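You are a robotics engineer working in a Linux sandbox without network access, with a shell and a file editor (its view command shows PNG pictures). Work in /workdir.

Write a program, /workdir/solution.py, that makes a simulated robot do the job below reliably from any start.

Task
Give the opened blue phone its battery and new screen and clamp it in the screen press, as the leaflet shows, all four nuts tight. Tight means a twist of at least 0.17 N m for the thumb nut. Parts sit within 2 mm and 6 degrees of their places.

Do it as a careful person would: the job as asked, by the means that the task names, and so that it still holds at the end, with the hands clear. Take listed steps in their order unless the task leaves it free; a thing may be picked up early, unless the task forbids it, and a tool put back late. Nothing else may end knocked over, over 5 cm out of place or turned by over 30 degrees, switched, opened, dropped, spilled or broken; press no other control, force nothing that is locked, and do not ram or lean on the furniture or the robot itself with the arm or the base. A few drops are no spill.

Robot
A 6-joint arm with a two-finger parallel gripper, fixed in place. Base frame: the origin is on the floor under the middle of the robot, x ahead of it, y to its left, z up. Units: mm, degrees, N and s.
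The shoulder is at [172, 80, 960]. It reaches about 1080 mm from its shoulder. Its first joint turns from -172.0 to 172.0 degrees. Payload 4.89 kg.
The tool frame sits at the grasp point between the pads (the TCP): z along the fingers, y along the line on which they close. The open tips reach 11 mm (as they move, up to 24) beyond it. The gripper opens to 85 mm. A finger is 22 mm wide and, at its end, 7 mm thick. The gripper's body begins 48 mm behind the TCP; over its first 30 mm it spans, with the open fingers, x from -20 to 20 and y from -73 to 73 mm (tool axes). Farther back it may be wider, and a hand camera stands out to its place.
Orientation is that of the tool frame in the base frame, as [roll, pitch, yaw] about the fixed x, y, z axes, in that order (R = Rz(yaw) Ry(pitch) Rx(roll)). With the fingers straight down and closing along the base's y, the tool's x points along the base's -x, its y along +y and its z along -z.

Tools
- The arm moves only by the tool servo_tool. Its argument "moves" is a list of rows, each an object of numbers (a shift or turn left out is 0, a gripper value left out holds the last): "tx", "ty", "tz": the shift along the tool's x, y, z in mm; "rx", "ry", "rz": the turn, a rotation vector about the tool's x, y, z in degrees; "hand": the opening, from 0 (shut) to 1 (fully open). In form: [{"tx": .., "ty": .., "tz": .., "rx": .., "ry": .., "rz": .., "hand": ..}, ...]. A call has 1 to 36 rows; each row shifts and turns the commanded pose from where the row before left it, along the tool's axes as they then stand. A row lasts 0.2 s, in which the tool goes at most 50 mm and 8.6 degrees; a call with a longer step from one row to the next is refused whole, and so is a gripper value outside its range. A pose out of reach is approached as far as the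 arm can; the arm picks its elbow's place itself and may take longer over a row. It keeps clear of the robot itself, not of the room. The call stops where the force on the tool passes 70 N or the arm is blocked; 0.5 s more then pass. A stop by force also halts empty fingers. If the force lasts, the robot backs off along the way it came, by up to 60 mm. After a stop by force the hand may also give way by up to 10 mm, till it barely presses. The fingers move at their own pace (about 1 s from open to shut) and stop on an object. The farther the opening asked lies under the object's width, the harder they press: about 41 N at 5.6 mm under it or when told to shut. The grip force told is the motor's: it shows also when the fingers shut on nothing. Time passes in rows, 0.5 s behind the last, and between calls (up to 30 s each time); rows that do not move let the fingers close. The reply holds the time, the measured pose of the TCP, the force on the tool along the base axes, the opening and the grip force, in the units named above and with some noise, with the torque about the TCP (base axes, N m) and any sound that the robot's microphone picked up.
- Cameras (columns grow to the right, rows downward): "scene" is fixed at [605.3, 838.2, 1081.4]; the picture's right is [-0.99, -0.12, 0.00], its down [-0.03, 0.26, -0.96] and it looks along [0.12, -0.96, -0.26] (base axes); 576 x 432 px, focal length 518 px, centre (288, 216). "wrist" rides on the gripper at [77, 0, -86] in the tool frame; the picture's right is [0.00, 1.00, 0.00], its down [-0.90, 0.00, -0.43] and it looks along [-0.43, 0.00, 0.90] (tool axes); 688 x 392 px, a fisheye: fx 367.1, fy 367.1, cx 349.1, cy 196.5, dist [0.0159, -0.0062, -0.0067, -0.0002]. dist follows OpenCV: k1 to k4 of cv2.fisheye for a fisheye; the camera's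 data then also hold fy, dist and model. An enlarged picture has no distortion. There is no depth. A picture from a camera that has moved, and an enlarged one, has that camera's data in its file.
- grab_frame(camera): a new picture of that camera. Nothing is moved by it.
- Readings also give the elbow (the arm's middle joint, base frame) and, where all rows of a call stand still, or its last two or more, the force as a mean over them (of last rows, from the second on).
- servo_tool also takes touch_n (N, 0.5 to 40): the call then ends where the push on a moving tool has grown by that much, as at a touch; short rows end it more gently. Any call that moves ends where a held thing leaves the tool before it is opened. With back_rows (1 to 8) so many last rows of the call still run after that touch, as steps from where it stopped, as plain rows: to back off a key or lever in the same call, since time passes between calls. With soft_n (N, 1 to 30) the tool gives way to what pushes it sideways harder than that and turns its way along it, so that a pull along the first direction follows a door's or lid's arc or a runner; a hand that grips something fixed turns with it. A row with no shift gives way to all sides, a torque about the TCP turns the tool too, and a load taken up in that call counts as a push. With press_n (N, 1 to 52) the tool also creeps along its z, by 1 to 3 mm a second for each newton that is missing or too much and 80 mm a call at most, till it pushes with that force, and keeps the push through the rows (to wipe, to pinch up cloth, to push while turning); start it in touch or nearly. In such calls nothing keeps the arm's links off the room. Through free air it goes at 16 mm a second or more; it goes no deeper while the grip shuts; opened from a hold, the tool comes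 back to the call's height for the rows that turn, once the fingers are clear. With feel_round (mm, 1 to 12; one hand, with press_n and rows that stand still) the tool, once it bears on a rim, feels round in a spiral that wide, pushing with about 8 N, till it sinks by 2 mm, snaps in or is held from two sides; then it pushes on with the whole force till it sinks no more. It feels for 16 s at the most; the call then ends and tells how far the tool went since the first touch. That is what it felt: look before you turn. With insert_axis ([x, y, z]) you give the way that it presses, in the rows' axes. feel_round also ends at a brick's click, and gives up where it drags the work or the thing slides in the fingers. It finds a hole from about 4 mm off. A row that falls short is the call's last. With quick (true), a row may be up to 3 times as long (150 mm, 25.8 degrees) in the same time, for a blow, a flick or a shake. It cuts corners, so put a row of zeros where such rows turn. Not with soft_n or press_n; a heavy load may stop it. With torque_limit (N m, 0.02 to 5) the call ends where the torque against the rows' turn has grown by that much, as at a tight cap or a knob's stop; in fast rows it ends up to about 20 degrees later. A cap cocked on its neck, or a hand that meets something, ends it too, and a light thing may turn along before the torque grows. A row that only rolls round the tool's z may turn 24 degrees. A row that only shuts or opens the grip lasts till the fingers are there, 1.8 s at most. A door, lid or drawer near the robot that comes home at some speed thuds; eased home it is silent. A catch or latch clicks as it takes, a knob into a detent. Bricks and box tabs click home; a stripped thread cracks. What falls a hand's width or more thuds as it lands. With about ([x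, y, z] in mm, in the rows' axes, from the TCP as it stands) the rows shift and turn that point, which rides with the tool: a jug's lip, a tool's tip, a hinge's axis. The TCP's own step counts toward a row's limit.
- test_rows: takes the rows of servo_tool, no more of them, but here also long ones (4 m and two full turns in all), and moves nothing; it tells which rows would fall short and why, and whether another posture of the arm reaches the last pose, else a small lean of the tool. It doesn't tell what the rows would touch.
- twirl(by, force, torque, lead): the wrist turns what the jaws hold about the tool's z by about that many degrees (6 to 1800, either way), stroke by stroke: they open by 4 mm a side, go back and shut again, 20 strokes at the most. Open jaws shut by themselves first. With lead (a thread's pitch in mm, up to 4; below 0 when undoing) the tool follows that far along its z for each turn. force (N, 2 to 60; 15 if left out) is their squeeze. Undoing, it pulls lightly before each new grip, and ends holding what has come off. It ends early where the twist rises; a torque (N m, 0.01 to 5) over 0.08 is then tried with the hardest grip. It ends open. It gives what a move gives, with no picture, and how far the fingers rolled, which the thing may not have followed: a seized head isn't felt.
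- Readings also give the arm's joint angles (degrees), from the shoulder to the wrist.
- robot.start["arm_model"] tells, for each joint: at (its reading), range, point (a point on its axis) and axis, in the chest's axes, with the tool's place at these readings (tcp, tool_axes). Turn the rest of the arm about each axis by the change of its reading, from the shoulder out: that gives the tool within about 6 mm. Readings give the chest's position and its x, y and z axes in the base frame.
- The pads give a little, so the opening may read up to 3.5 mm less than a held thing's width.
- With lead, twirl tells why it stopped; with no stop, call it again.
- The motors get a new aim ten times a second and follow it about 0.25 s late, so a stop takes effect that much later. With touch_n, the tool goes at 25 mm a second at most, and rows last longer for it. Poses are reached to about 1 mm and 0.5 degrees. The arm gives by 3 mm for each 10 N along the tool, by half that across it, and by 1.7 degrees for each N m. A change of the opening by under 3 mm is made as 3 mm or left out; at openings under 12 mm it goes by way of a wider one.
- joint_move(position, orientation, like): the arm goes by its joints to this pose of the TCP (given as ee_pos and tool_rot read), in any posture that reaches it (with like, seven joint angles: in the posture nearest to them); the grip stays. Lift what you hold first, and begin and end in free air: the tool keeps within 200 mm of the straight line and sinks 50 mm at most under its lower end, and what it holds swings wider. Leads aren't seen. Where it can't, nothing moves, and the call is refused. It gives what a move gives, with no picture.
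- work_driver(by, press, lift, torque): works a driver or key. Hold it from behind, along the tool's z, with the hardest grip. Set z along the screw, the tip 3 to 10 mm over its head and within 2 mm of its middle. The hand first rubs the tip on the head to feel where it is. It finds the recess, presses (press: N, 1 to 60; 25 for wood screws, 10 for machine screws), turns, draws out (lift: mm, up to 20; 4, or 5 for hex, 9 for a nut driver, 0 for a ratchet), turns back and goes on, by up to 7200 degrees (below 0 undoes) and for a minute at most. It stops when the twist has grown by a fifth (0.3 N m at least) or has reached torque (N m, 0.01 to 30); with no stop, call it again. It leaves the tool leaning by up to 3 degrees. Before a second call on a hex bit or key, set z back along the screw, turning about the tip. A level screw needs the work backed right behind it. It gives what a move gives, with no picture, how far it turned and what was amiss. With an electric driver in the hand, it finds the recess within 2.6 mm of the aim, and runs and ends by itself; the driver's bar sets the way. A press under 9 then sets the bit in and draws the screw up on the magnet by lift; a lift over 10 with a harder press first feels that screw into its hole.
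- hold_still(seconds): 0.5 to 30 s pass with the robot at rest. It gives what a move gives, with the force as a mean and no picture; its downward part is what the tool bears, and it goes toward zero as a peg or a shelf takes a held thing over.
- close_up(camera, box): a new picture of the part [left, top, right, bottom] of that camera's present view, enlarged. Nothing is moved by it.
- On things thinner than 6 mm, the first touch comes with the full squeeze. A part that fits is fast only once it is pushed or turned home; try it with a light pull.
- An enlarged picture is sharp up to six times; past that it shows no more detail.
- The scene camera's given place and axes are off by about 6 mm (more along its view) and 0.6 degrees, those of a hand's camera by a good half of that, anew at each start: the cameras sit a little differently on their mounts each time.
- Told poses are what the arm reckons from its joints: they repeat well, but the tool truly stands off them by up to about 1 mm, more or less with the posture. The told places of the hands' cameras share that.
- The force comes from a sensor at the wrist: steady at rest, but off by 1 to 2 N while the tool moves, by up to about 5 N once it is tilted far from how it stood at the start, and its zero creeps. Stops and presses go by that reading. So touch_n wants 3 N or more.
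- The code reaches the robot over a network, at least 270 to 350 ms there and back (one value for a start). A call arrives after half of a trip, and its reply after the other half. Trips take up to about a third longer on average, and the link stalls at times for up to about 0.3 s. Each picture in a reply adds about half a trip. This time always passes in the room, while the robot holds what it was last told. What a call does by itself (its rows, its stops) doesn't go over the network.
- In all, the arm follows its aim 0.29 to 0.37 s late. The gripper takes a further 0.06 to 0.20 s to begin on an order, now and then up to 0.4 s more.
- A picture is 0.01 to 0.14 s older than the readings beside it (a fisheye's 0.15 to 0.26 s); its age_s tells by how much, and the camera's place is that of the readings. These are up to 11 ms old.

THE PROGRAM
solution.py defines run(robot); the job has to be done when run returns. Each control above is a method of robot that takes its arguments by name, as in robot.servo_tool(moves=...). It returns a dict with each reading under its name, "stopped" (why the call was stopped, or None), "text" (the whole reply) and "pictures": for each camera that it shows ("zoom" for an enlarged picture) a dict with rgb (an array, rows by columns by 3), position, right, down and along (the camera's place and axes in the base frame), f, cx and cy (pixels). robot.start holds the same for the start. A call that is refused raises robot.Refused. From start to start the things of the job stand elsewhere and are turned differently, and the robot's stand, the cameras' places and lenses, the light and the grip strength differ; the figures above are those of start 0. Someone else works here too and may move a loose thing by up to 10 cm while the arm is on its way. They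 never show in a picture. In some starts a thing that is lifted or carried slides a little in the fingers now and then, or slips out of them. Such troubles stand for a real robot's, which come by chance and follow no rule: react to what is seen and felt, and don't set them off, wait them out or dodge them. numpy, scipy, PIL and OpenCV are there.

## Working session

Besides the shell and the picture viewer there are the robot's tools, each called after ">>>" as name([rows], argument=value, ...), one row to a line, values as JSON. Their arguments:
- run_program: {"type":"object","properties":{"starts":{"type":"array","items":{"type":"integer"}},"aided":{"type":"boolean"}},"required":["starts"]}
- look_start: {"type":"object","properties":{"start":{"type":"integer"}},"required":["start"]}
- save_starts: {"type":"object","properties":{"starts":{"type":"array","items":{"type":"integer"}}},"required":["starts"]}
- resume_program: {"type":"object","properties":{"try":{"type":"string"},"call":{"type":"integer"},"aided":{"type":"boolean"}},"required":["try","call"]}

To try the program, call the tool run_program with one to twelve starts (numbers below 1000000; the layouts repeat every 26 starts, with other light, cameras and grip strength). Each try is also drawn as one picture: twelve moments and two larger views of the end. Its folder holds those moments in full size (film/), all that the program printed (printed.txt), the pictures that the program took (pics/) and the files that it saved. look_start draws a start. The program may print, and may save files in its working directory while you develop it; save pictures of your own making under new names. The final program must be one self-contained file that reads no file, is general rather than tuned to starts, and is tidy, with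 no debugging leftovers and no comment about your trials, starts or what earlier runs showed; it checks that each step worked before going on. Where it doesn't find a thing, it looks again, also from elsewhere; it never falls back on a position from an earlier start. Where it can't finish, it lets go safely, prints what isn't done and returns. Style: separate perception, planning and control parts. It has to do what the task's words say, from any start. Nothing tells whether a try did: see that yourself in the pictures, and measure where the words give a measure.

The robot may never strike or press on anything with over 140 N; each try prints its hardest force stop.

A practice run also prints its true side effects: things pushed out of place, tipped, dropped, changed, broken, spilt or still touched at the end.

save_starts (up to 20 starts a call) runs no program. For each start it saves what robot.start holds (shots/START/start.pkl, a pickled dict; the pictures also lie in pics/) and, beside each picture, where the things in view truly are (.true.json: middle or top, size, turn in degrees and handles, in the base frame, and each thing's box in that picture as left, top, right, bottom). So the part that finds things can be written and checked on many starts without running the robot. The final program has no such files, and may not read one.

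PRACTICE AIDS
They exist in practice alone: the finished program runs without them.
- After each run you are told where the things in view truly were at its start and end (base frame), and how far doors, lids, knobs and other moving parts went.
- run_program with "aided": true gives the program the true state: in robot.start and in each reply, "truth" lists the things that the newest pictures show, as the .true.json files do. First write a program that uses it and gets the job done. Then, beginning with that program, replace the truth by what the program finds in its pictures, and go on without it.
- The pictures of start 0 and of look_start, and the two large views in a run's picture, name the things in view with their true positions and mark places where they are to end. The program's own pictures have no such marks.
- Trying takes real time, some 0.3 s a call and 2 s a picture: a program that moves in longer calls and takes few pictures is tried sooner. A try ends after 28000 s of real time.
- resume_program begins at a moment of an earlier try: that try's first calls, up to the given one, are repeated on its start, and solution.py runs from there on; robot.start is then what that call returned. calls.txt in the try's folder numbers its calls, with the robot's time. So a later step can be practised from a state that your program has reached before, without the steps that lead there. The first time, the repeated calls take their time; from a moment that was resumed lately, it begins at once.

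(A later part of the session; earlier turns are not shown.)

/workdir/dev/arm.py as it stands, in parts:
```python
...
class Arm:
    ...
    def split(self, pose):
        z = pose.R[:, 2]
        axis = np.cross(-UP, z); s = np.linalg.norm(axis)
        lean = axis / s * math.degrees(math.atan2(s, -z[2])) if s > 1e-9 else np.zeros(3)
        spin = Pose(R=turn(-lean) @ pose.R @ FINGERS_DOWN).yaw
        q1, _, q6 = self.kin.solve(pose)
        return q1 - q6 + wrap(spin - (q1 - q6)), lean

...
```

>>> run_program(starts=[78,79,80,81,82,83,96,97,98,99,100,101])

```text
start 78: the program ran to its end; ended at 1371 s after 674 calls; force stops 0; side effects: none; picture: runs/038_start78/film.png
truly, at the start (base frame, mm): press base middle [818.0, -50.0, 775.0], turned -95.0 degrees; end stop middle [840.0, -169.0, 757.0], turned 169.0 degrees; end stop middle [926.0, -177.0, 757.0], turned -101.0 degrees; thick pad middle [873.0, 68.0, 746.0], turned 86.0 degrees; top pad middle [683.0, 99.0, 746.0], turned -101.0 degrees; opened phone middle [907.0, 158.0, 746.0], turned -94.0 degrees; flat battery middle [682.0, 290.0, 756.0], turned -91.0 degrees; new screen middle [680.0, 204.0, 755.0], turned -91.0 degrees; press plate middle [889.0, 268.0, 746.0], turned -129.0 degrees; clamp bar middle [841.0, -306.0, 747.0], turned -65.0 degrees; clamp bar middle [906.0, -288.0, 747.0], turned 103.0 degrees; thumb nut middle [629.0, -313.0, 749.0], turned 128.0 degrees; thumb nut middle [731.0, -285.0, 749.0], turned 32.0 degrees; thumb nut middle [687.0, -125.0, 749.0], turned 155.0 degrees; thumb nut middle [749.0, -213.0, 749.0], turned -145.0 degrees; parts board middle [681.0, 242.0, 748.0], turned -91.0 degrees
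truly, at the end (base frame, mm): press base middle [818.0, -50.0, 775.0], turned -95.0 degrees; end stop middle [753.0, -45.0, 771.0], turned 85.0 degrees; end stop middle [883.0, -56.0, 771.0], turned -95.0 degrees; thick pad middle [818.0, -50.0, 760.0], turned 85.0 degrees; top pad middle [818.0, -51.0, 777.0], turned -95.0 degrees; opened phone middle [817.0, -50.0, 768.0], turned -95.0 degrees; press plate middle [817.0, -50.0, 785.0], turned -95.0 degrees; clamp bar middle [850.0, -54.0, 794.0], turned -95.0 degrees; clamp bar middle [786.0, -48.0, 794.0], turned 85.0 degrees; thumb nut middle [790.0, -3.0, 806.0], turned 118.0 degrees; thumb nut middle [782.0, -92.0, 806.0], turned 15.0 degrees; thumb nut middle [846.0, -98.0, 806.0], turned 106.0 degrees; thumb nut middle [853.0, -8.0, 806.0], turned -158.0 degrees; leaflet middle [1130.0, -10.0, 875.0], turned -90.0 degrees; parts board middle [681.0, 242.0, 748.0], turned -91.0 degrees
Looking again because the opened phone is no longer under the hand.
The phone is clamped in the press, with at least 0.25 N m on each nut.

start 79: the program ran to its end; ended at 1712 s after 911 calls; force stops 0; side effects: none; picture: runs/038_start79/film.png
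truly, at the start (base frame, mm): press base middle [746.0, -205.0, 775.0], turned -83.0 degrees; end stop middle [728.0, -537.0, 757.0], turned -69.0 degrees; end stop middle [720.0, -358.0, 757.0], turned 74.0 degrees; thick pad middle [762.0, -80.0, 746.0], turned -87.0 degrees; top pad middle [560.0, -65.0, 746.0], turned -94.0 degrees; opened phone middle [755.0, 22.0, 746.0], turned -89.0 degrees; flat battery middle [590.0, 140.0, 756.0], turned -85.0 degrees; new screen middle [598.0, 55.0, 755.0], turned -85.0 degrees; press plate middle [802.0, 116.0, 746.0], turned -105.0 degrees; clamp bar middle [634.0, -543.0, 747.0], turned 24.0 degrees; clamp bar middle [821.0, -443.0, 747.0], turned -168.0 degrees; thumb nut middle [660.0, -55.0, 749.0], turned 136.0 degrees; thumb nut middle [597.0, -415.0, 749.0], turned -60.0 degrees; thumb nut middle [550.0, -298.0, 749.0], turned -88.0 degrees; thumb nut middle [529.0, -351.0, 749.0], turned -53.0 degrees
truly, at the end (base frame, mm): press base middle [746.0, -205.0, 775.0], turned -83.0 degrees; end stop middle [811.0, -197.0, 771.0], turned -83.0 degrees; end stop middle [681.0, -213.0, 771.0], turned 97.0 degrees; thick pad middle [747.0, -205.0, 760.0], turned -83.0 degrees; top pad middle [746.0, -205.0, 777.0], turned -83.0 degrees; opened phone middle [746.0, -205.0, 768.0], turned -83.0 degrees; press plate middle [745.0, -205.0, 785.0], turned -83.0 degrees; clamp bar middle [778.0, -201.0, 794.0], turned -83.0 degrees; clamp bar middle [714.0, -209.0, 794.0], turned 97.0 degrees; thumb nut middle [772.0, -157.0, 806.0], turned 100.0 degrees; thumb nut middle [720.0, -254.0, 806.0], turned -98.0 degrees; thumb nut middle [783.0, -246.0, 806.0], turned -126.0 degrees; thumb nut middle [709.0, -165.0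, 806.0], turned -57.0 degrees; leaflet middle [1005.0, -127.0, 875.0], turned -86.0 degrees; parts board middle [595.0, 93.0, 748.0], turned -85.0 degrees
The phone is clamped in the press, with at least 0.21 N m on each nut.

start 80: the program ran to its end; ended at 1266 s after 604 calls; force stops 0; side effects: none; picture: runs/038_start80/film.png
truly, at the start (base frame, mm): press base middle [783.0, -90.0, 775.0], turned -89.0 degrees; end stop middle [852.0, -385.0, 757.0], turned -170.0 degrees; end stop middle [1050.0, -275.0, 757.0], turned -102.0 degrees; thick pad middle [847.0, 59.0, 746.0], turned -97.0 degrees; top pad middle [617.0, -120.0, 746.0], turned -13.0 degrees; opened phone middle [826.0, 161.0, 746.0], turned -89.0 degrees; flat battery middle [644.0, 290.0, 756.0], turned -89.0 degrees; new screen middle [645.0, 204.0, 755.0], turned -89.0 degrees; press plate middle [857.0, 270.0, 746.0], turned 127.0 degrees; clamp bar middle [706.0, -264.0, 747.0], turned 80.0 degrees; clamp bar middle [954.0, -291.0, 747.0], turned 169.0 degrees; thumb nut middle [576.0, -217.0, 749.0], turned -24.0 degrees; thumb nut middle [864.0, -312.0, 749.0], turned 80.0 degrees; thumb nut middle [690.0, 91.0, 749.0], turned -93.0 degrees; thumb nut middle [811.0, -210.0, 749.0], turned -62.0 degrees; zoom lens middle [640.0, -554.0, 789.0], turned -90.0 degrees
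truly, at the end (base frame, mm): press base middle [782.0, -90.0, 775.0], turned -89.0 degrees; end stop middle [718.0, -91.0, 771.0], turned 90.0 degrees; end stop middle [848.0, -90.0, 771.0], turned -89.0 degrees; thick pad middle [783.0, -90.0, 760.0], turned -90.0 degrees; top pad middle [783.0, -91.0, 777.0], turned 91.0 degrees; opened phone middle [783.0, -90.0, 768.0], turned -89.0 degrees; press plate middle [782.0, -90.0, 785.0], turned 91.0 degrees; clamp bar middle [814.0, -90.0, 794.0], turned 90.0 degrees; clamp bar middle [750.0, -91.0, 794.0], turned 91.0 degrees; thumb nut middle [815.0, -135.0, 806.0], turned -35.0 degrees; thumb nut middle [751.0, -135.0, 806.0], turned 42.0 degrees; thumb nut middle [750.0, -46.0, 806.0], turned -133.0 degrees; thumb nut middle [814.0, -45.0, 806.0], turned -101.0 degrees; leaflet middle [1091.0, 31.0, 875.0], turned -84.0 degrees; parts board middle [645.0, 242.0, 748.0], turned -89.0 degrees
The phone is clamped in the press, with at least 0.25 N m on each nut.

start 81: the program ran to its end; ended at 1317 s after 632 calls; force stops 0; side effects: none; picture: runs/038_start81/film.png
truly, at the start (base frame, mm): press base middle [819.0, 96.0, 775.0], turned -78.0 degrees; end stop middle [640.0, 100.0, 757.0], turned -11.0 degrees; end stop middle [803.0, -184.0, 757.0], turned 115.0 degrees; thick pad middle [815.0, 223.0, 746.0], turned -90.0 degrees; top pad middle [629.0, 182.0, 746.0], turned -87.0 degrees; opened phone middle [815.0, 303.0, 746.0], turned 95.0 degrees; flat battery middle [653.0, 430.0, 756.0], turned -90.0 degrees; new screen middle [653.0, 344.0, 755.0], turned -90.0 degrees; press plate middle [827.0, 437.0, 746.0], turned 75.0 degrees; clamp bar middle [645.0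, 29.0, 747.0], turned -26.0 degrees; clamp bar middle [886.0, -54.0, 747.0], turned -11.0 degrees; thumb nut middle [769.0, -72.0, 749.0], turned 129.0 degrees; thumb nut middle [899.0, -127.0, 749.0], turned 124.0 degrees; thumb nut middle [699.0, -99.0, 749.0], turned 143.0 degrees; thumb nut middle [910.0, -204.0, 749.0], turned -25.0 degrees
truly, at the end (base frame, mm): press base middle [819.0, 96.0, 775.0], turned -78.0 degrees; end stop middle [756.0, 83.0, 771.0], turned 102.0 degrees; end stop middle [883.0, 109.0, 771.0], turned -78.0 degrees; thick pad middle [820.0, 96.0, 760.0], turned -78.0 degrees; top pad middle [819.0, 96.0, 777.0], turned -78.0 degrees; opened phone middle [819.0, 96.0, 768.0], turned -78.0 degrees; press plate middle [819.0, 96.0, 785.0], turned 102.0 degrees; clamp bar middle [850.0, 102.0, 794.0], turned -78.0 degrees; clamp bar middle [787.0, 89.0, 794.0], turned -78.0 degrees; thumb nut middle [779.0, 134.0, 806.0], turned 96.0 degrees; thumb nut middle [841.0, 147.0, 806.0], turned 76.0 degrees; thumb nut middle [860.0, 59.0, 806.0], turned 119.0 degrees; thumb nut middle [797.0, 46.0, 806.0], turned -46.0 degrees; leaflet middle [1111.0, 26.0, 875.0], turned -94.0 degrees; parts board middle [653.0, 382.0, 748.0], turned -90.0 degrees
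Looking again because the end stop is no longer under the hand.
The phone is clamped in the press, with at least 0.26 N m on each nut.

start 82: the program ran to its end; ended at 1332 s after 631 calls; force stops 0; side effects: none; picture: runs/038_start82/film.png
truly, at the start (base frame, mm): press base middle [656.0, -58.0, 775.0], turned 80.0 degrees; end stop middle [820.0, -43.0, 757.0], turned 96.0 degrees; end stop middle [548.0, -192.0, 757.0], turned 78.0 degrees; thick pad middle [836.0, 71.0, 746.0], turned -94.0 degrees; top pad middle [573.0, 71.0, 746.0], turned -88.0 degrees; opened phone middle [840.0, 169.0, 746.0], turned 81.0 degrees; flat battery middle [625.0, 261.0, 756.0], turned -72.0 degrees; new screen middle [651.0, 179.0, 755.0], turned -72.0 degrees; press plate middle [927.0, 269.0, 746.0], turned 76.0 degrees; clamp bar middle [617.0, -257.0, 747.0], turned -113.0 degrees; clamp bar middle [540.0, -313.0, 747.0], turned 80.0 degrees; thumb nut middle [772.0, -174.0, 749.0], turned 154.0 degrees; thumb nut middle [781.0, -315.0, 749.0], turned 129.0 degrees; thumb nut middle [701.0, -266.0, 749.0], turned 8.0 degrees; thumb nut middle [508.0, -106.0, 749.0], turned -169.0 degrees; zoom lens middle [590.0, -554.0, 789.0], turned -90.0 degrees
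truly, at the end (base frame, mm): press base middle [656.0, -58.0, 775.0], turned 80.0 degrees; end stop middle [592.0, -46.0, 771.0], turned 80.0 degrees; end stop middle [720.0, -70.0, 771.0], turned -100.0 degrees; thick pad middle [656.0, -58.0, 760.0], turned -100.0 degrees; top pad middle [656.0, -58.0, 777.0], turned -100.0 degrees; opened phone middle [656.0, -58.0, 768.0], turned 80.0 degrees; new screen middle [656.0, -58.0, 772.0], turned 80.0 degrees; press plate middle [656.0, -58.0, 785.0], turned 80.0 degrees; clamp bar middle [687.0, -63.0, 794.0], turned -100.0 degrees; clamp bar middle [624.0, -53.0, 794.0], turned 80.0 degrees; thumb nut middle [616.0, -97.0, 806.0], turned 91.0 degrees; thumb nut middle [695.0, -19.0, 806.0], turned 118.0 degrees; thumb nut middle [679.0, -108.0, 806.0], turned -16.0 degrees; thumb nut middle [632.0, -8.0, 806.0], turned 175.0 degrees; parts board middle [640.0, 215.0, 748.0], turned -72.0 degrees; leaflet middle [1076.0, -74.0, 875.0], turned -84.0 degrees
The phone is clamped in the press, with at least 0.24 N m on each nut.

start 83: the program ran to its end; ended at 1569 s after 744 calls; force stops 0; side effects: none; picture: runs/038_start83/film.png
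truly, at the start (base frame, mm): press base middle [816.0, -100.0, 775.0], turned -91.0 degrees; end stop middle [622.0, -301.0, 757.0], turned 54.0 degrees; end stop middle [819.0, -435.0, 757.0], turned -16.0 degrees; thick pad middle [876.0, 21.0, 746.0], turned -83.0 degrees; top pad middle [627.0, -75.0, 746.0], turned -9.0 degrees; opened phone middle [835.0, 122.0, 746.0], turned -84.0 degrees; flat battery middle [640.0, 217.0, 756.0], turned -76.0 degrees; new screen middle [660.0, 134.0, 755.0], turned -76.0 degrees; press plate middle [903.0, 226.0, 746.0], turned -105.0 degrees; clamp bar middle [650.0, -202.0, 747.0], turned -33.0 degrees; clamp bar middle [919.0, -415.0, 747.0], turned -65.0 degrees; thumb nut middle [825.0, -303.0, 749.0], turned -138.0 degrees; thumb nut middle [700.0, -272.0, 749.0], turned -35.0 degrees; thumb nut middle [820.0, -231.0, 749.0], turned 47.0 degrees; thumb nut middle [824.0, -360.0, 749.0], turned 148.0 degrees; zoom lens middle [640.0, -604.0, 789.0], turned -90.0 degrees
truly, at the end (base frame, mm): press base middle [816.0, -100.0, 775.0], turned -91.0 degrees; end stop middle [751.0, -99.0, 771.0], turned 89.0 degrees; end stop middle [881.0, -101.0, 771.0], turned -91.0 degrees; thick pad middle [816.0, -100.0, 760.0], turned -91.0 degrees; top pad middle [816.0, -100.0, 777.0], turned 89.0 degrees; opened phone middle [816.0, -100.0, 768.0], turned -91.0 degrees; press plate middle [816.0, -100.0, 785.0], turned -91.0 degrees; clamp bar middle [848.0, -101.0, 794.0], turned -91.0 degrees; clamp bar middle [784.0, -100.0, 794.0], turned -91.0 degrees; thumb nut middle [849.0, -55.0, 806.0], turned -148.0 degrees; thumb nut middle [847.0, -145.0, 806.0], turned -50.0 degrees; thumb nut middle [785.0, -54.0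, 806.0], turned 0.0 degrees; thumb nut middle [783.0, -144.0, 806.0], turned 98.0 degrees; leaflet middle [1109.0, -92.0, 875.0], turned -100.0 degrees; parts board middle [651.0, 171.0, 748.0], turned -76.0 degrees
Looking again because the end stop is no longer under the hand.
The phone is clamped in the press, with at least 0.28 N m on each nut.

start 96: the program ran to its end; ended at 1599 s after 747 calls; force stops 0; side effects: none; picture: runs/038_start96/film.png
truly, at the start (base frame, mm): press base middle [900.0, -112.0, 775.0], turned -89.0 degrees; end stop middle [951.0, -233.0, 757.0], turned 17.0 degrees; end stop middle [1006.0, -379.0, 757.0], turned 118.0 degrees; thick pad middle [947.0, 34.0, 746.0], turned -92.0 degrees; top pad middle [703.0, -47.0, 746.0], turned -167.0 degrees; opened phone middle [916.0, 114.0, 746.0], turned -87.0 degrees; flat battery middle [759.0, 185.0, 756.0], turned -87.0 degrees; new screen middle [763.0, 100.0, 755.0], turned -87.0 degrees; press plate middle [980.0, 223.0, 746.0], turned 126.0 degrees; clamp bar middle [826.0, -348.0, 747.0], turned 92.0 degrees; clamp bar middle [695.0, -296.0, 747.0], turned -128.0 degrees; thumb nut middle [825.0, -9.0, 749.0], turned 111.0 degrees; thumb nut middle [768.0, -277.0, 749.0], turned 66.0 degrees; thumb nut middle [1046.0, -34.0, 749.0], turned 2.0 degrees; thumb nut middle [983.0, -298.0, 749.0], turned 98.0 degrees
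truly, at the end (base frame, mm): press base middle [900.0, -112.0, 775.0], turned -89.0 degrees; end stop middle [835.0, -113.0, 771.0], turned 91.0 degrees; end stop middle [965.0, -110.0, 771.0], turned -89.0 degrees; thick pad middle [900.0, -111.0, 760.0], turned -89.0 degrees; top pad middle [899.0, -112.0, 777.0], turned -89.0 degrees; opened phone middle [900.0, -112.0, 768.0], turned -89.0 degrees; press plate middle [900.0, -112.0, 785.0], turned 91.0 degrees; clamp bar middle [868.0, -113.0, 794.0], turned 91.0 degrees; clamp bar middle [932.0, -111.0, 794.0], turned 91.0 degrees; thumb nut middle [867.0, -67.0, 806.0], turned 62.0 degrees; thumb nut middle [933.0, -156.0, 806.0], turned 38.0 degrees; thumb nut middle [869.0, -157.0, 806.0], turned -25.0 degrees; thumb nut middle [931.0, -66.0, 806.0], turned 35.0 degrees; leaflet middle [1201.0, -7.0, 875.0], turned -97.0 degrees; parts board middle [761.0, 137.0, 748.0], turned -87.0 degrees
Looking again because the part slipped out of the fingers.
Looking again because the part slipped out of the fingers.
The phone is clamped in the press, with at least 0.26 N m on each nut.

start 97: the program ran to its end; ended at 1283 s after 643 calls; force stops 0; side effects: none; picture: runs/038_start97/film.png
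truly, at the start (base frame, mm): press base middle [872.0, -153.0, 775.0], turned 89.0 degrees; end stop middle [964.0, -379.0, 757.0], turned 117.0 degrees; end stop middle [619.0, -340.0, 757.0], turned -1.0 degrees; thick pad middle [717.0, -165.0, 746.0], turned -177.0 degrees; top pad middle [670.0, -44.0, 746.0], turned -94.0 degrees; opened phone middle [943.0, 6.0, 746.0], turned 70.0 degrees; flat battery middle [700.0, 147.0, 756.0], turned -91.0 degrees; new screen middle [698.0, 61.0, 755.0], turned -91.0 degrees; press plate middle [899.0, 155.0, 746.0], turned -114.0 degrees; clamp bar middle [809.0, -332.0, 747.0], turned 103.0 degrees; clamp bar middle [694.0, -468.0, 747.0], turned -153.0 degrees; thumb nut middle [803.0, -420.0, 749.0], turned 169.0 degrees; thumb nut middle [940.0, -255.0, 749.0], turned 143.0 degrees; thumb nut middle [639.0, -139.0, 749.0], turned 172.0 degrees; thumb nut middle [703.0, -341.0, 749.0], turned -69.0 degrees; parts board middle [699.0, 99.0, 748.0], turned -91.0 degrees
truly, at the end (base frame, mm): press base middle [872.0, -153.0, 775.0], turned 89.0 degrees; end stop middle [807.0, -152.0, 771.0], turned 89.0 degrees; end stop middle [938.0, -154.0, 771.0], turned -91.0 degrees; thick pad middle [873.0, -153.0, 760.0], turned -91.0 degrees; top pad middle [873.0, -153.0, 777.0], turned -91.0 degrees; opened phone middle [872.0, -153.0, 768.0], turned 89.0 degrees; press plate middle [872.0, -153.0, 785.0], turned -91.0 degrees; clamp bar middle [904.0, -154.0, 794.0], turned 89.0 degrees; clamp bar middle [841.0, -153.0, 794.0], turned 89.0 degrees; thumb nut middle [840.0, -198.0, 806.0], turned 154.0 degrees; thumb nut middle [905.0, -109.0, 806.0], turned 108.0 degrees; thumb nut middle [841.0, -108.0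, 806.0], turned 134.0 degrees; thumb nut middle [904.0, -199.0, 806.0], turned -85.0 degrees; leaflet middle [1149.0, -176.0, 875.0], turned -88.0 degrees; parts board middle [699.0, 99.0, 748.0], turned -91.0 degrees
The phone is clamped in the press, with at least 0.24 N m on each nut.

start 98: the program ran to its end; ended at 1524 s after 765 calls; force stops 0; side effects: none; picture: runs/038_start98/film.png
truly, at the start (base frame, mm): press base middle [809.0, -109.0, 775.0], turned -84.0 degrees; end stop middle [713.0, -403.0, 757.0], turned 76.0 degrees; end stop middle [634.0, -365.0, 757.0], turned 72.0 degrees; thick pad middle [848.0, 21.0, 746.0], turned -88.0 degrees; top pad middle [604.0, -96.0, 746.0], turned -58.0 degrees; opened phone middle [817.0, 104.0, 746.0], turned -97.0 degrees; flat battery middle [642.0, 188.0, 756.0], turned -95.0 degrees; new screen middle [634.0, 102.0, 755.0], turned -95.0 degrees; press plate middle [880.0, 218.0, 746.0], turned -65.0 degrees; clamp bar middle [858.0, -374.0, 747.0], turned -83.0 degrees; clamp bar middle [684.0, -252.0, 747.0], turned 3.0 degrees; thumb nut middle [654.0, 11.0, 749.0], turned -21.0 degrees; thumb nut middle [761.0, -325.0, 749.0], turned 108.0 degrees; thumb nut middle [594.0, -252.0, 749.0], turned -127.0 degrees; thumb nut middle [940.0, -328.0, 749.0], turned 157.0 degrees
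truly, at the end (base frame, mm): press base middle [809.0, -109.0, 775.0], turned -84.0 degrees; end stop middle [874.0, -102.0, 771.0], turned -84.0 degrees; end stop middle [744.0, -116.0, 771.0], turned 96.0 degrees; thick pad middle [809.0, -109.0, 760.0], turned -84.0 degrees; top pad middle [809.0, -109.0, 777.0], turned -84.0 degrees; opened phone middle [810.0, -109.0, 768.0], turned -84.0 degrees; press plate middle [809.0, -109.0, 785.0], turned -84.0 degrees; clamp bar middle [778.0, -113.0, 794.0], turned -84.0 degrees; clamp bar middle [840.0, -106.0, 794.0], turned -84.0 degrees; thumb nut middle [773.0, -67.0, 806.0], turned -66.0 degrees; thumb nut middle [836.0, -61.0, 806.0], turned 53.0 degrees; thumb nut middle [845.0, -150.0, 806.0], turned -155.0 degrees; thumb nut middle [782.0, -157.0, 806.0], turned 137.0 degrees; leaflet middle [1088.0, -77.0, 875.0], turned -89.0 degrees; parts board middle [638.0, 140.0, 748.0], turned -95.0 degrees
Looking again because the end stop is no longer under the hand.
The phone is clamped in the press, with at least 0.23 N m on each nut.

start 99: the program ran to its end; ended at 2069 s after 1128 calls; force stops 0; side effects: none; picture: runs/038_start99/film.png
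truly, at the start (base frame, mm): press base middle [792.0, -256.0, 775.0], turned -91.0 degrees; end stop middle [808.0, -441.0, 757.0], turned -101.0 degrees; end stop middle [884.0, -524.0, 757.0], turned 101.0 degrees; thick pad middle [727.0, -130.0, 746.0], turned 104.0 degrees; top pad middle [591.0, -216.0, 746.0], turned -157.0 degrees; opened phone middle [830.0, -37.0, 746.0], turned -90.0 degrees; flat battery middle [673.0, 87.0, 756.0], turned -99.0 degrees; new screen middle [659.0, 2.0, 755.0], turned -99.0 degrees; press plate middle [849.0, 73.0, 746.0], turned 125.0 degrees; clamp bar middle [722.0, -490.0, 747.0], turned 106.0 degrees; clamp bar middle [659.0, -374.0, 747.0], turned -147.0 degrees; thumb nut middle [745.0, -361.0, 749.0], turned -20.0 degrees; thumb nut middle [832.0, -580.0, 749.0], turned -166.0 degrees; thumb nut middle [946.0, -361.0, 749.0], turned -128.0 degrees; thumb nut middle [613.0, -458.0, 749.0], turned 139.0 degrees
truly, at the end (base frame, mm): press base middle [792.0, -256.0, 775.0], turned -91.0 degrees; end stop middle [727.0, -255.0, 771.0], turned 89.0 degrees; end stop middle [857.0, -257.0, 771.0], turned -91.0 degrees; thick pad middle [793.0, -256.0, 760.0], turned 89.0 degrees; top pad middle [793.0, -257.0, 777.0], turned -91.0 degrees; opened phone middle [793.0, -257.0, 768.0], turned -91.0 degrees; press plate middle [792.0, -256.0, 785.0], turned 89.0 degrees; clamp bar middle [760.0, -256.0, 794.0], turned 89.0 degrees; clamp bar middle [825.0, -257.0, 794.0], turned 89.0 degrees; thumb nut middle [761.0, -210.0, 806.0], turned -32.0 degrees; thumb nut middle [759.0, -300.0, 806.0], turned 159.0 degrees; thumb nut middle [825.0, -211.0, 806.0], turned 177.0 degrees; thumb nut middle [823.0, -301.0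, 806.0], turned 124.0 degrees; leaflet middle [1107.0, -269.0, 875.0], turned -94.0 degrees; parts board middle [665.0, 40.0, 748.0], turned -99.0 degrees
Looking again because the thumb nut is no longer under the hand.
The phone is clamped in the press, with at least 0.20 N m on each nut.

start 100: the program ran to its end; ended at 2603 s after 1436 calls; force stops 0; side effects: none; picture: runs/038_start100/film.png
truly, at the start (base frame, mm): press base middle [830.0, -105.0, 775.0], turned -90.0 degrees; end stop middle [978.0, -130.0, 757.0], turned -4.0 degrees; end stop middle [981.0, -395.0, 757.0], turned -94.0 degrees; thick pad middle [871.0, 10.0, 746.0], turned -83.0 degrees; top pad middle [708.0, 12.0, 746.0], turned 88.0 degrees; opened phone middle [885.0, 99.0, 746.0], turned -91.0 degrees; flat battery middle [722.0, 226.0, 756.0], turned -103.0 degrees; new screen middle [703.0, 142.0, 755.0], turned -103.0 degrees; press plate middle [979.0, 203.0, 746.0], turned -101.0 degrees; clamp bar middle [873.0, -437.0, 747.0], turned 155.0 degrees; clamp bar middle [919.0, -258.0, 747.0], turned 66.0 degrees; thumb nut middle [669.0, -183.0, 749.0], turned -126.0 degrees; thumb nut middle [719.0, -242.0, 749.0], turned -25.0 degrees; thumb nut middle [652.0, -344.0, 749.0], turned 11.0 degrees; thumb nut middle [900.0, -354.0, 749.0], turned -35.0 degrees
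truly, at the end (base frame, mm): press base middle [830.0, -105.0, 775.0], turned -90.0 degrees; end stop middle [764.0, -104.0, 772.0], turned 90.0 degrees; end stop middle [895.0, -105.0, 771.0], turned -91.0 degrees; thick pad middle [830.0, -105.0, 760.0], turned -91.0 degrees; top pad middle [830.0, -105.0, 777.0], turned 90.0 degrees; opened phone middle [830.0, -105.0, 768.0], turned -91.0 degrees; press plate middle [828.0, -104.0, 785.0], turned -90.0 degrees; clamp bar middle [797.0, -104.0, 794.0], turned 90.0 degrees; clamp bar middle [862.0, -104.0, 794.0], turned 89.0 degrees; thumb nut middle [862.0, -150.0, 806.0], turned -170.0 degrees; thumb nut middle [862.0, -60.0, 806.0], turned -43.0 degrees; thumb nut middle [798.0, -60.0, 806.0], turned -6.0 degrees; thumb nut middle [798.0, -150.0, 806.0], turned -80.0 degrees; leaflet middle [1174.0, -140.0, 875.0], turned -77.0 degrees; parts board middle [711.0, 179.0, 748.0], turned -103.0 degrees
Looking again because the end stop is no longer under the hand.
The phone is clamped in the press, with at least 0.19 N m on each nut.

start 101: the program ran to its end; ended at 1653 s after 757 calls; force stops 0; side effects: none; picture: runs/038_start101/film.png
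truly, at the start (base frame, mm): press base middle [819.0, -148.0, 775.0], turned -93.0 degrees; end stop middle [787.0, -360.0, 757.0], turned 168.0 degrees; end stop middle [906.0, -407.0, 757.0], turned 91.0 degrees; thick pad middle [898.0, -28.0, 746.0], turned -88.0 degrees; top pad middle [706.0, -15.0, 746.0], turned -102.0 degrees; opened phone middle [867.0, 68.0, 746.0], turned -91.0 degrees; flat battery middle [687.0, 184.0, 756.0], turned -83.0 degrees; new screen middle [697.0, 99.0, 755.0], turned -83.0 degrees; press plate middle [947.0, 157.0, 746.0], turned -85.0 degrees; clamp bar middle [614.0, -327.0, 747.0], turned -96.0 degrees; clamp bar middle [654.0, -479.0, 747.0], turned 109.0 degrees; thumb nut middle [964.0, -463.0, 749.0], turned -52.0 degrees; thumb nut middle [674.0, -193.0, 749.0], turned -99.0 degrees; thumb nut middle [859.0, -291.0, 749.0], turned -115.0 degrees; thumb nut middle [762.0, -433.0, 749.0], turned 114.0 degrees
truly, at the end (base frame, mm): press base middle [819.0, -148.0, 775.0], turned -93.0 degrees; end stop middle [754.0, -145.0, 771.0], turned 87.0 degrees; end stop middle [884.0, -152.0, 771.0], turned -93.0 degrees; thick pad middle [820.0, -148.0, 760.0], turned -93.0 degrees; top pad middle [820.0, -148.0, 777.0], turned -93.0 degrees; opened phone middle [820.0, -149.0, 768.0], turned -93.0 degrees; press plate middle [819.0, -148.0, 785.0], turned -93.0 degrees; clamp bar middle [852.0, -150.0, 794.0], turned -93.0 degrees; clamp bar middle [788.0, -147.0, 794.0], turned 87.0 degrees; thumb nut middle [785.0, -191.0, 806.0], turned -96.0 degrees; thumb nut middle [849.0, -195.0, 806.0], turned -142.0 degrees; thumb nut middle [854.0, -105.0, 806.0], turned -133.0 degrees; thumb nut middle [790.0, -101.0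, 806.0], turned 99.0 degrees; leaflet middle [1134.0, -195.0, 875.0], turned -98.0 degrees; parts board middle [692.0, 136.0, 748.0], turned -83.0 degrees
Looking again because the part slipped out of the fingers.
Looking again because the part slipped out of the fingers.
The phone is clamped in the press, with at least 0.27 N m on each nut.
```

```bash
cd /workdir && ls runs/038_start100/pics | tail -8 && ls runs/038_start100/film && ls shots | tr '\n' ' '; python - <<'E'
import cv2,glob,numpy as np
rows=[]
for s in (78,79,80,81,82,83,96,97,98,99,100,101):
    f=sorted(glob.glob(f'/workdir/runs/038_start{s}/pics/*_zoom.png'),key=lambda f:int(f.split('/')[-1].split('_')[0]))[-1]
    im=cv2.imread(f); k=380/max(im.shape[:2]); im=cv2.resize(im,None,fx=k,fy=k,interpolation=cv2.INTER_AREA)
    c=np.zeros((380,380,3),np.uint8); c[:im.shape[0],:im.shape[1]]=im; cv2.putText(c,str(s),(5,25),0,.8,(0,0,255),2); rows.append(c)
cv2.imwrite('/tmp/ends.png',np.vstack([np.hstack(rows[i:i+4]) for i in (0,4,8)]))
E
```

```text
813_zoom.json
813_zoom.png
874_zoom.json
874_zoom.png
926_zoom.json
926_zoom.png
978_zoom.json
978_zoom.png
00_0s.png
01_57s.png
02_144s.png
03_268s.png
04_422s.png
05_647s.png
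06_890s.png
07_1156s.png
08_1424s.png
09_1752s.png
10_2152s.png
11_2603s.png
0 1 10 11 12 13 14 15 16 17 18 19 2 20 21 22 23 24 25 3 4 5 6 7 8 84 9 91 
```

View /tmp/ends.png

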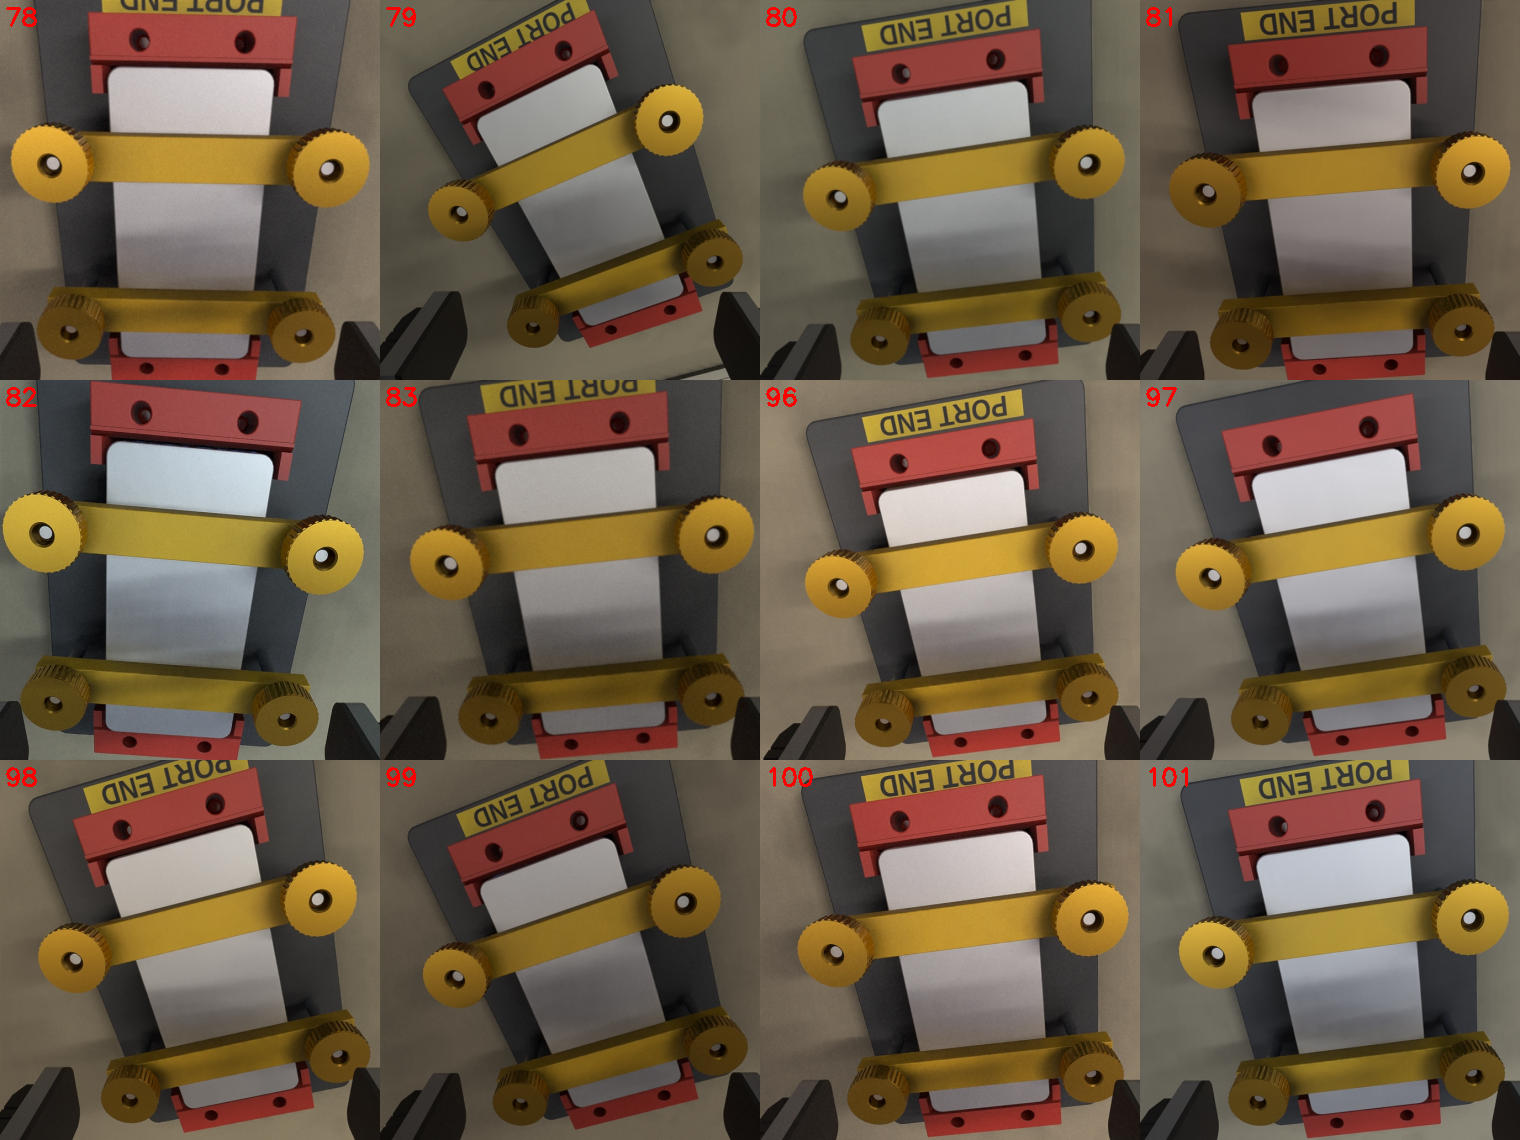

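>>> save_starts(starts=[78,79,80,81,82,83,96,97,98,99,100,101])

```text
shots/78: start.pkl, pics/000_scene.true.json, pics/000_wrist.true.json
shots/79: start.pkl, pics/000_scene.true.json, pics/000_wrist.true.json
shots/80: start.pkl, pics/000_scene.true.json, pics/000_wrist.true.json
shots/81: start.pkl, pics/000_scene.true.json, pics/000_wrist.true.json
shots/82: start.pkl, pics/000_scene.true.json, pics/000_wrist.true.json
shots/83: start.pkl, pics/000_scene.true.json, pics/000_wrist.true.json
shots/96: start.pkl, pics/000_scene.true.json, pics/000_wrist.true.json
shots/97: start.pkl, pics/000_scene.true.json, pics/000_wrist.true.json
shots/98: start.pkl, pics/000_scene.true.json, pics/000_wrist.true.json
shots/99: start.pkl, pics/000_scene.true.json, pics/000_wrist.true.json
shots/100: start.pkl, pics/000_scene.true.json, pics/000_wrist.true.json
shots/101: start.pkl, pics/000_scene.true.json, pics/000_wrist.true.json
```

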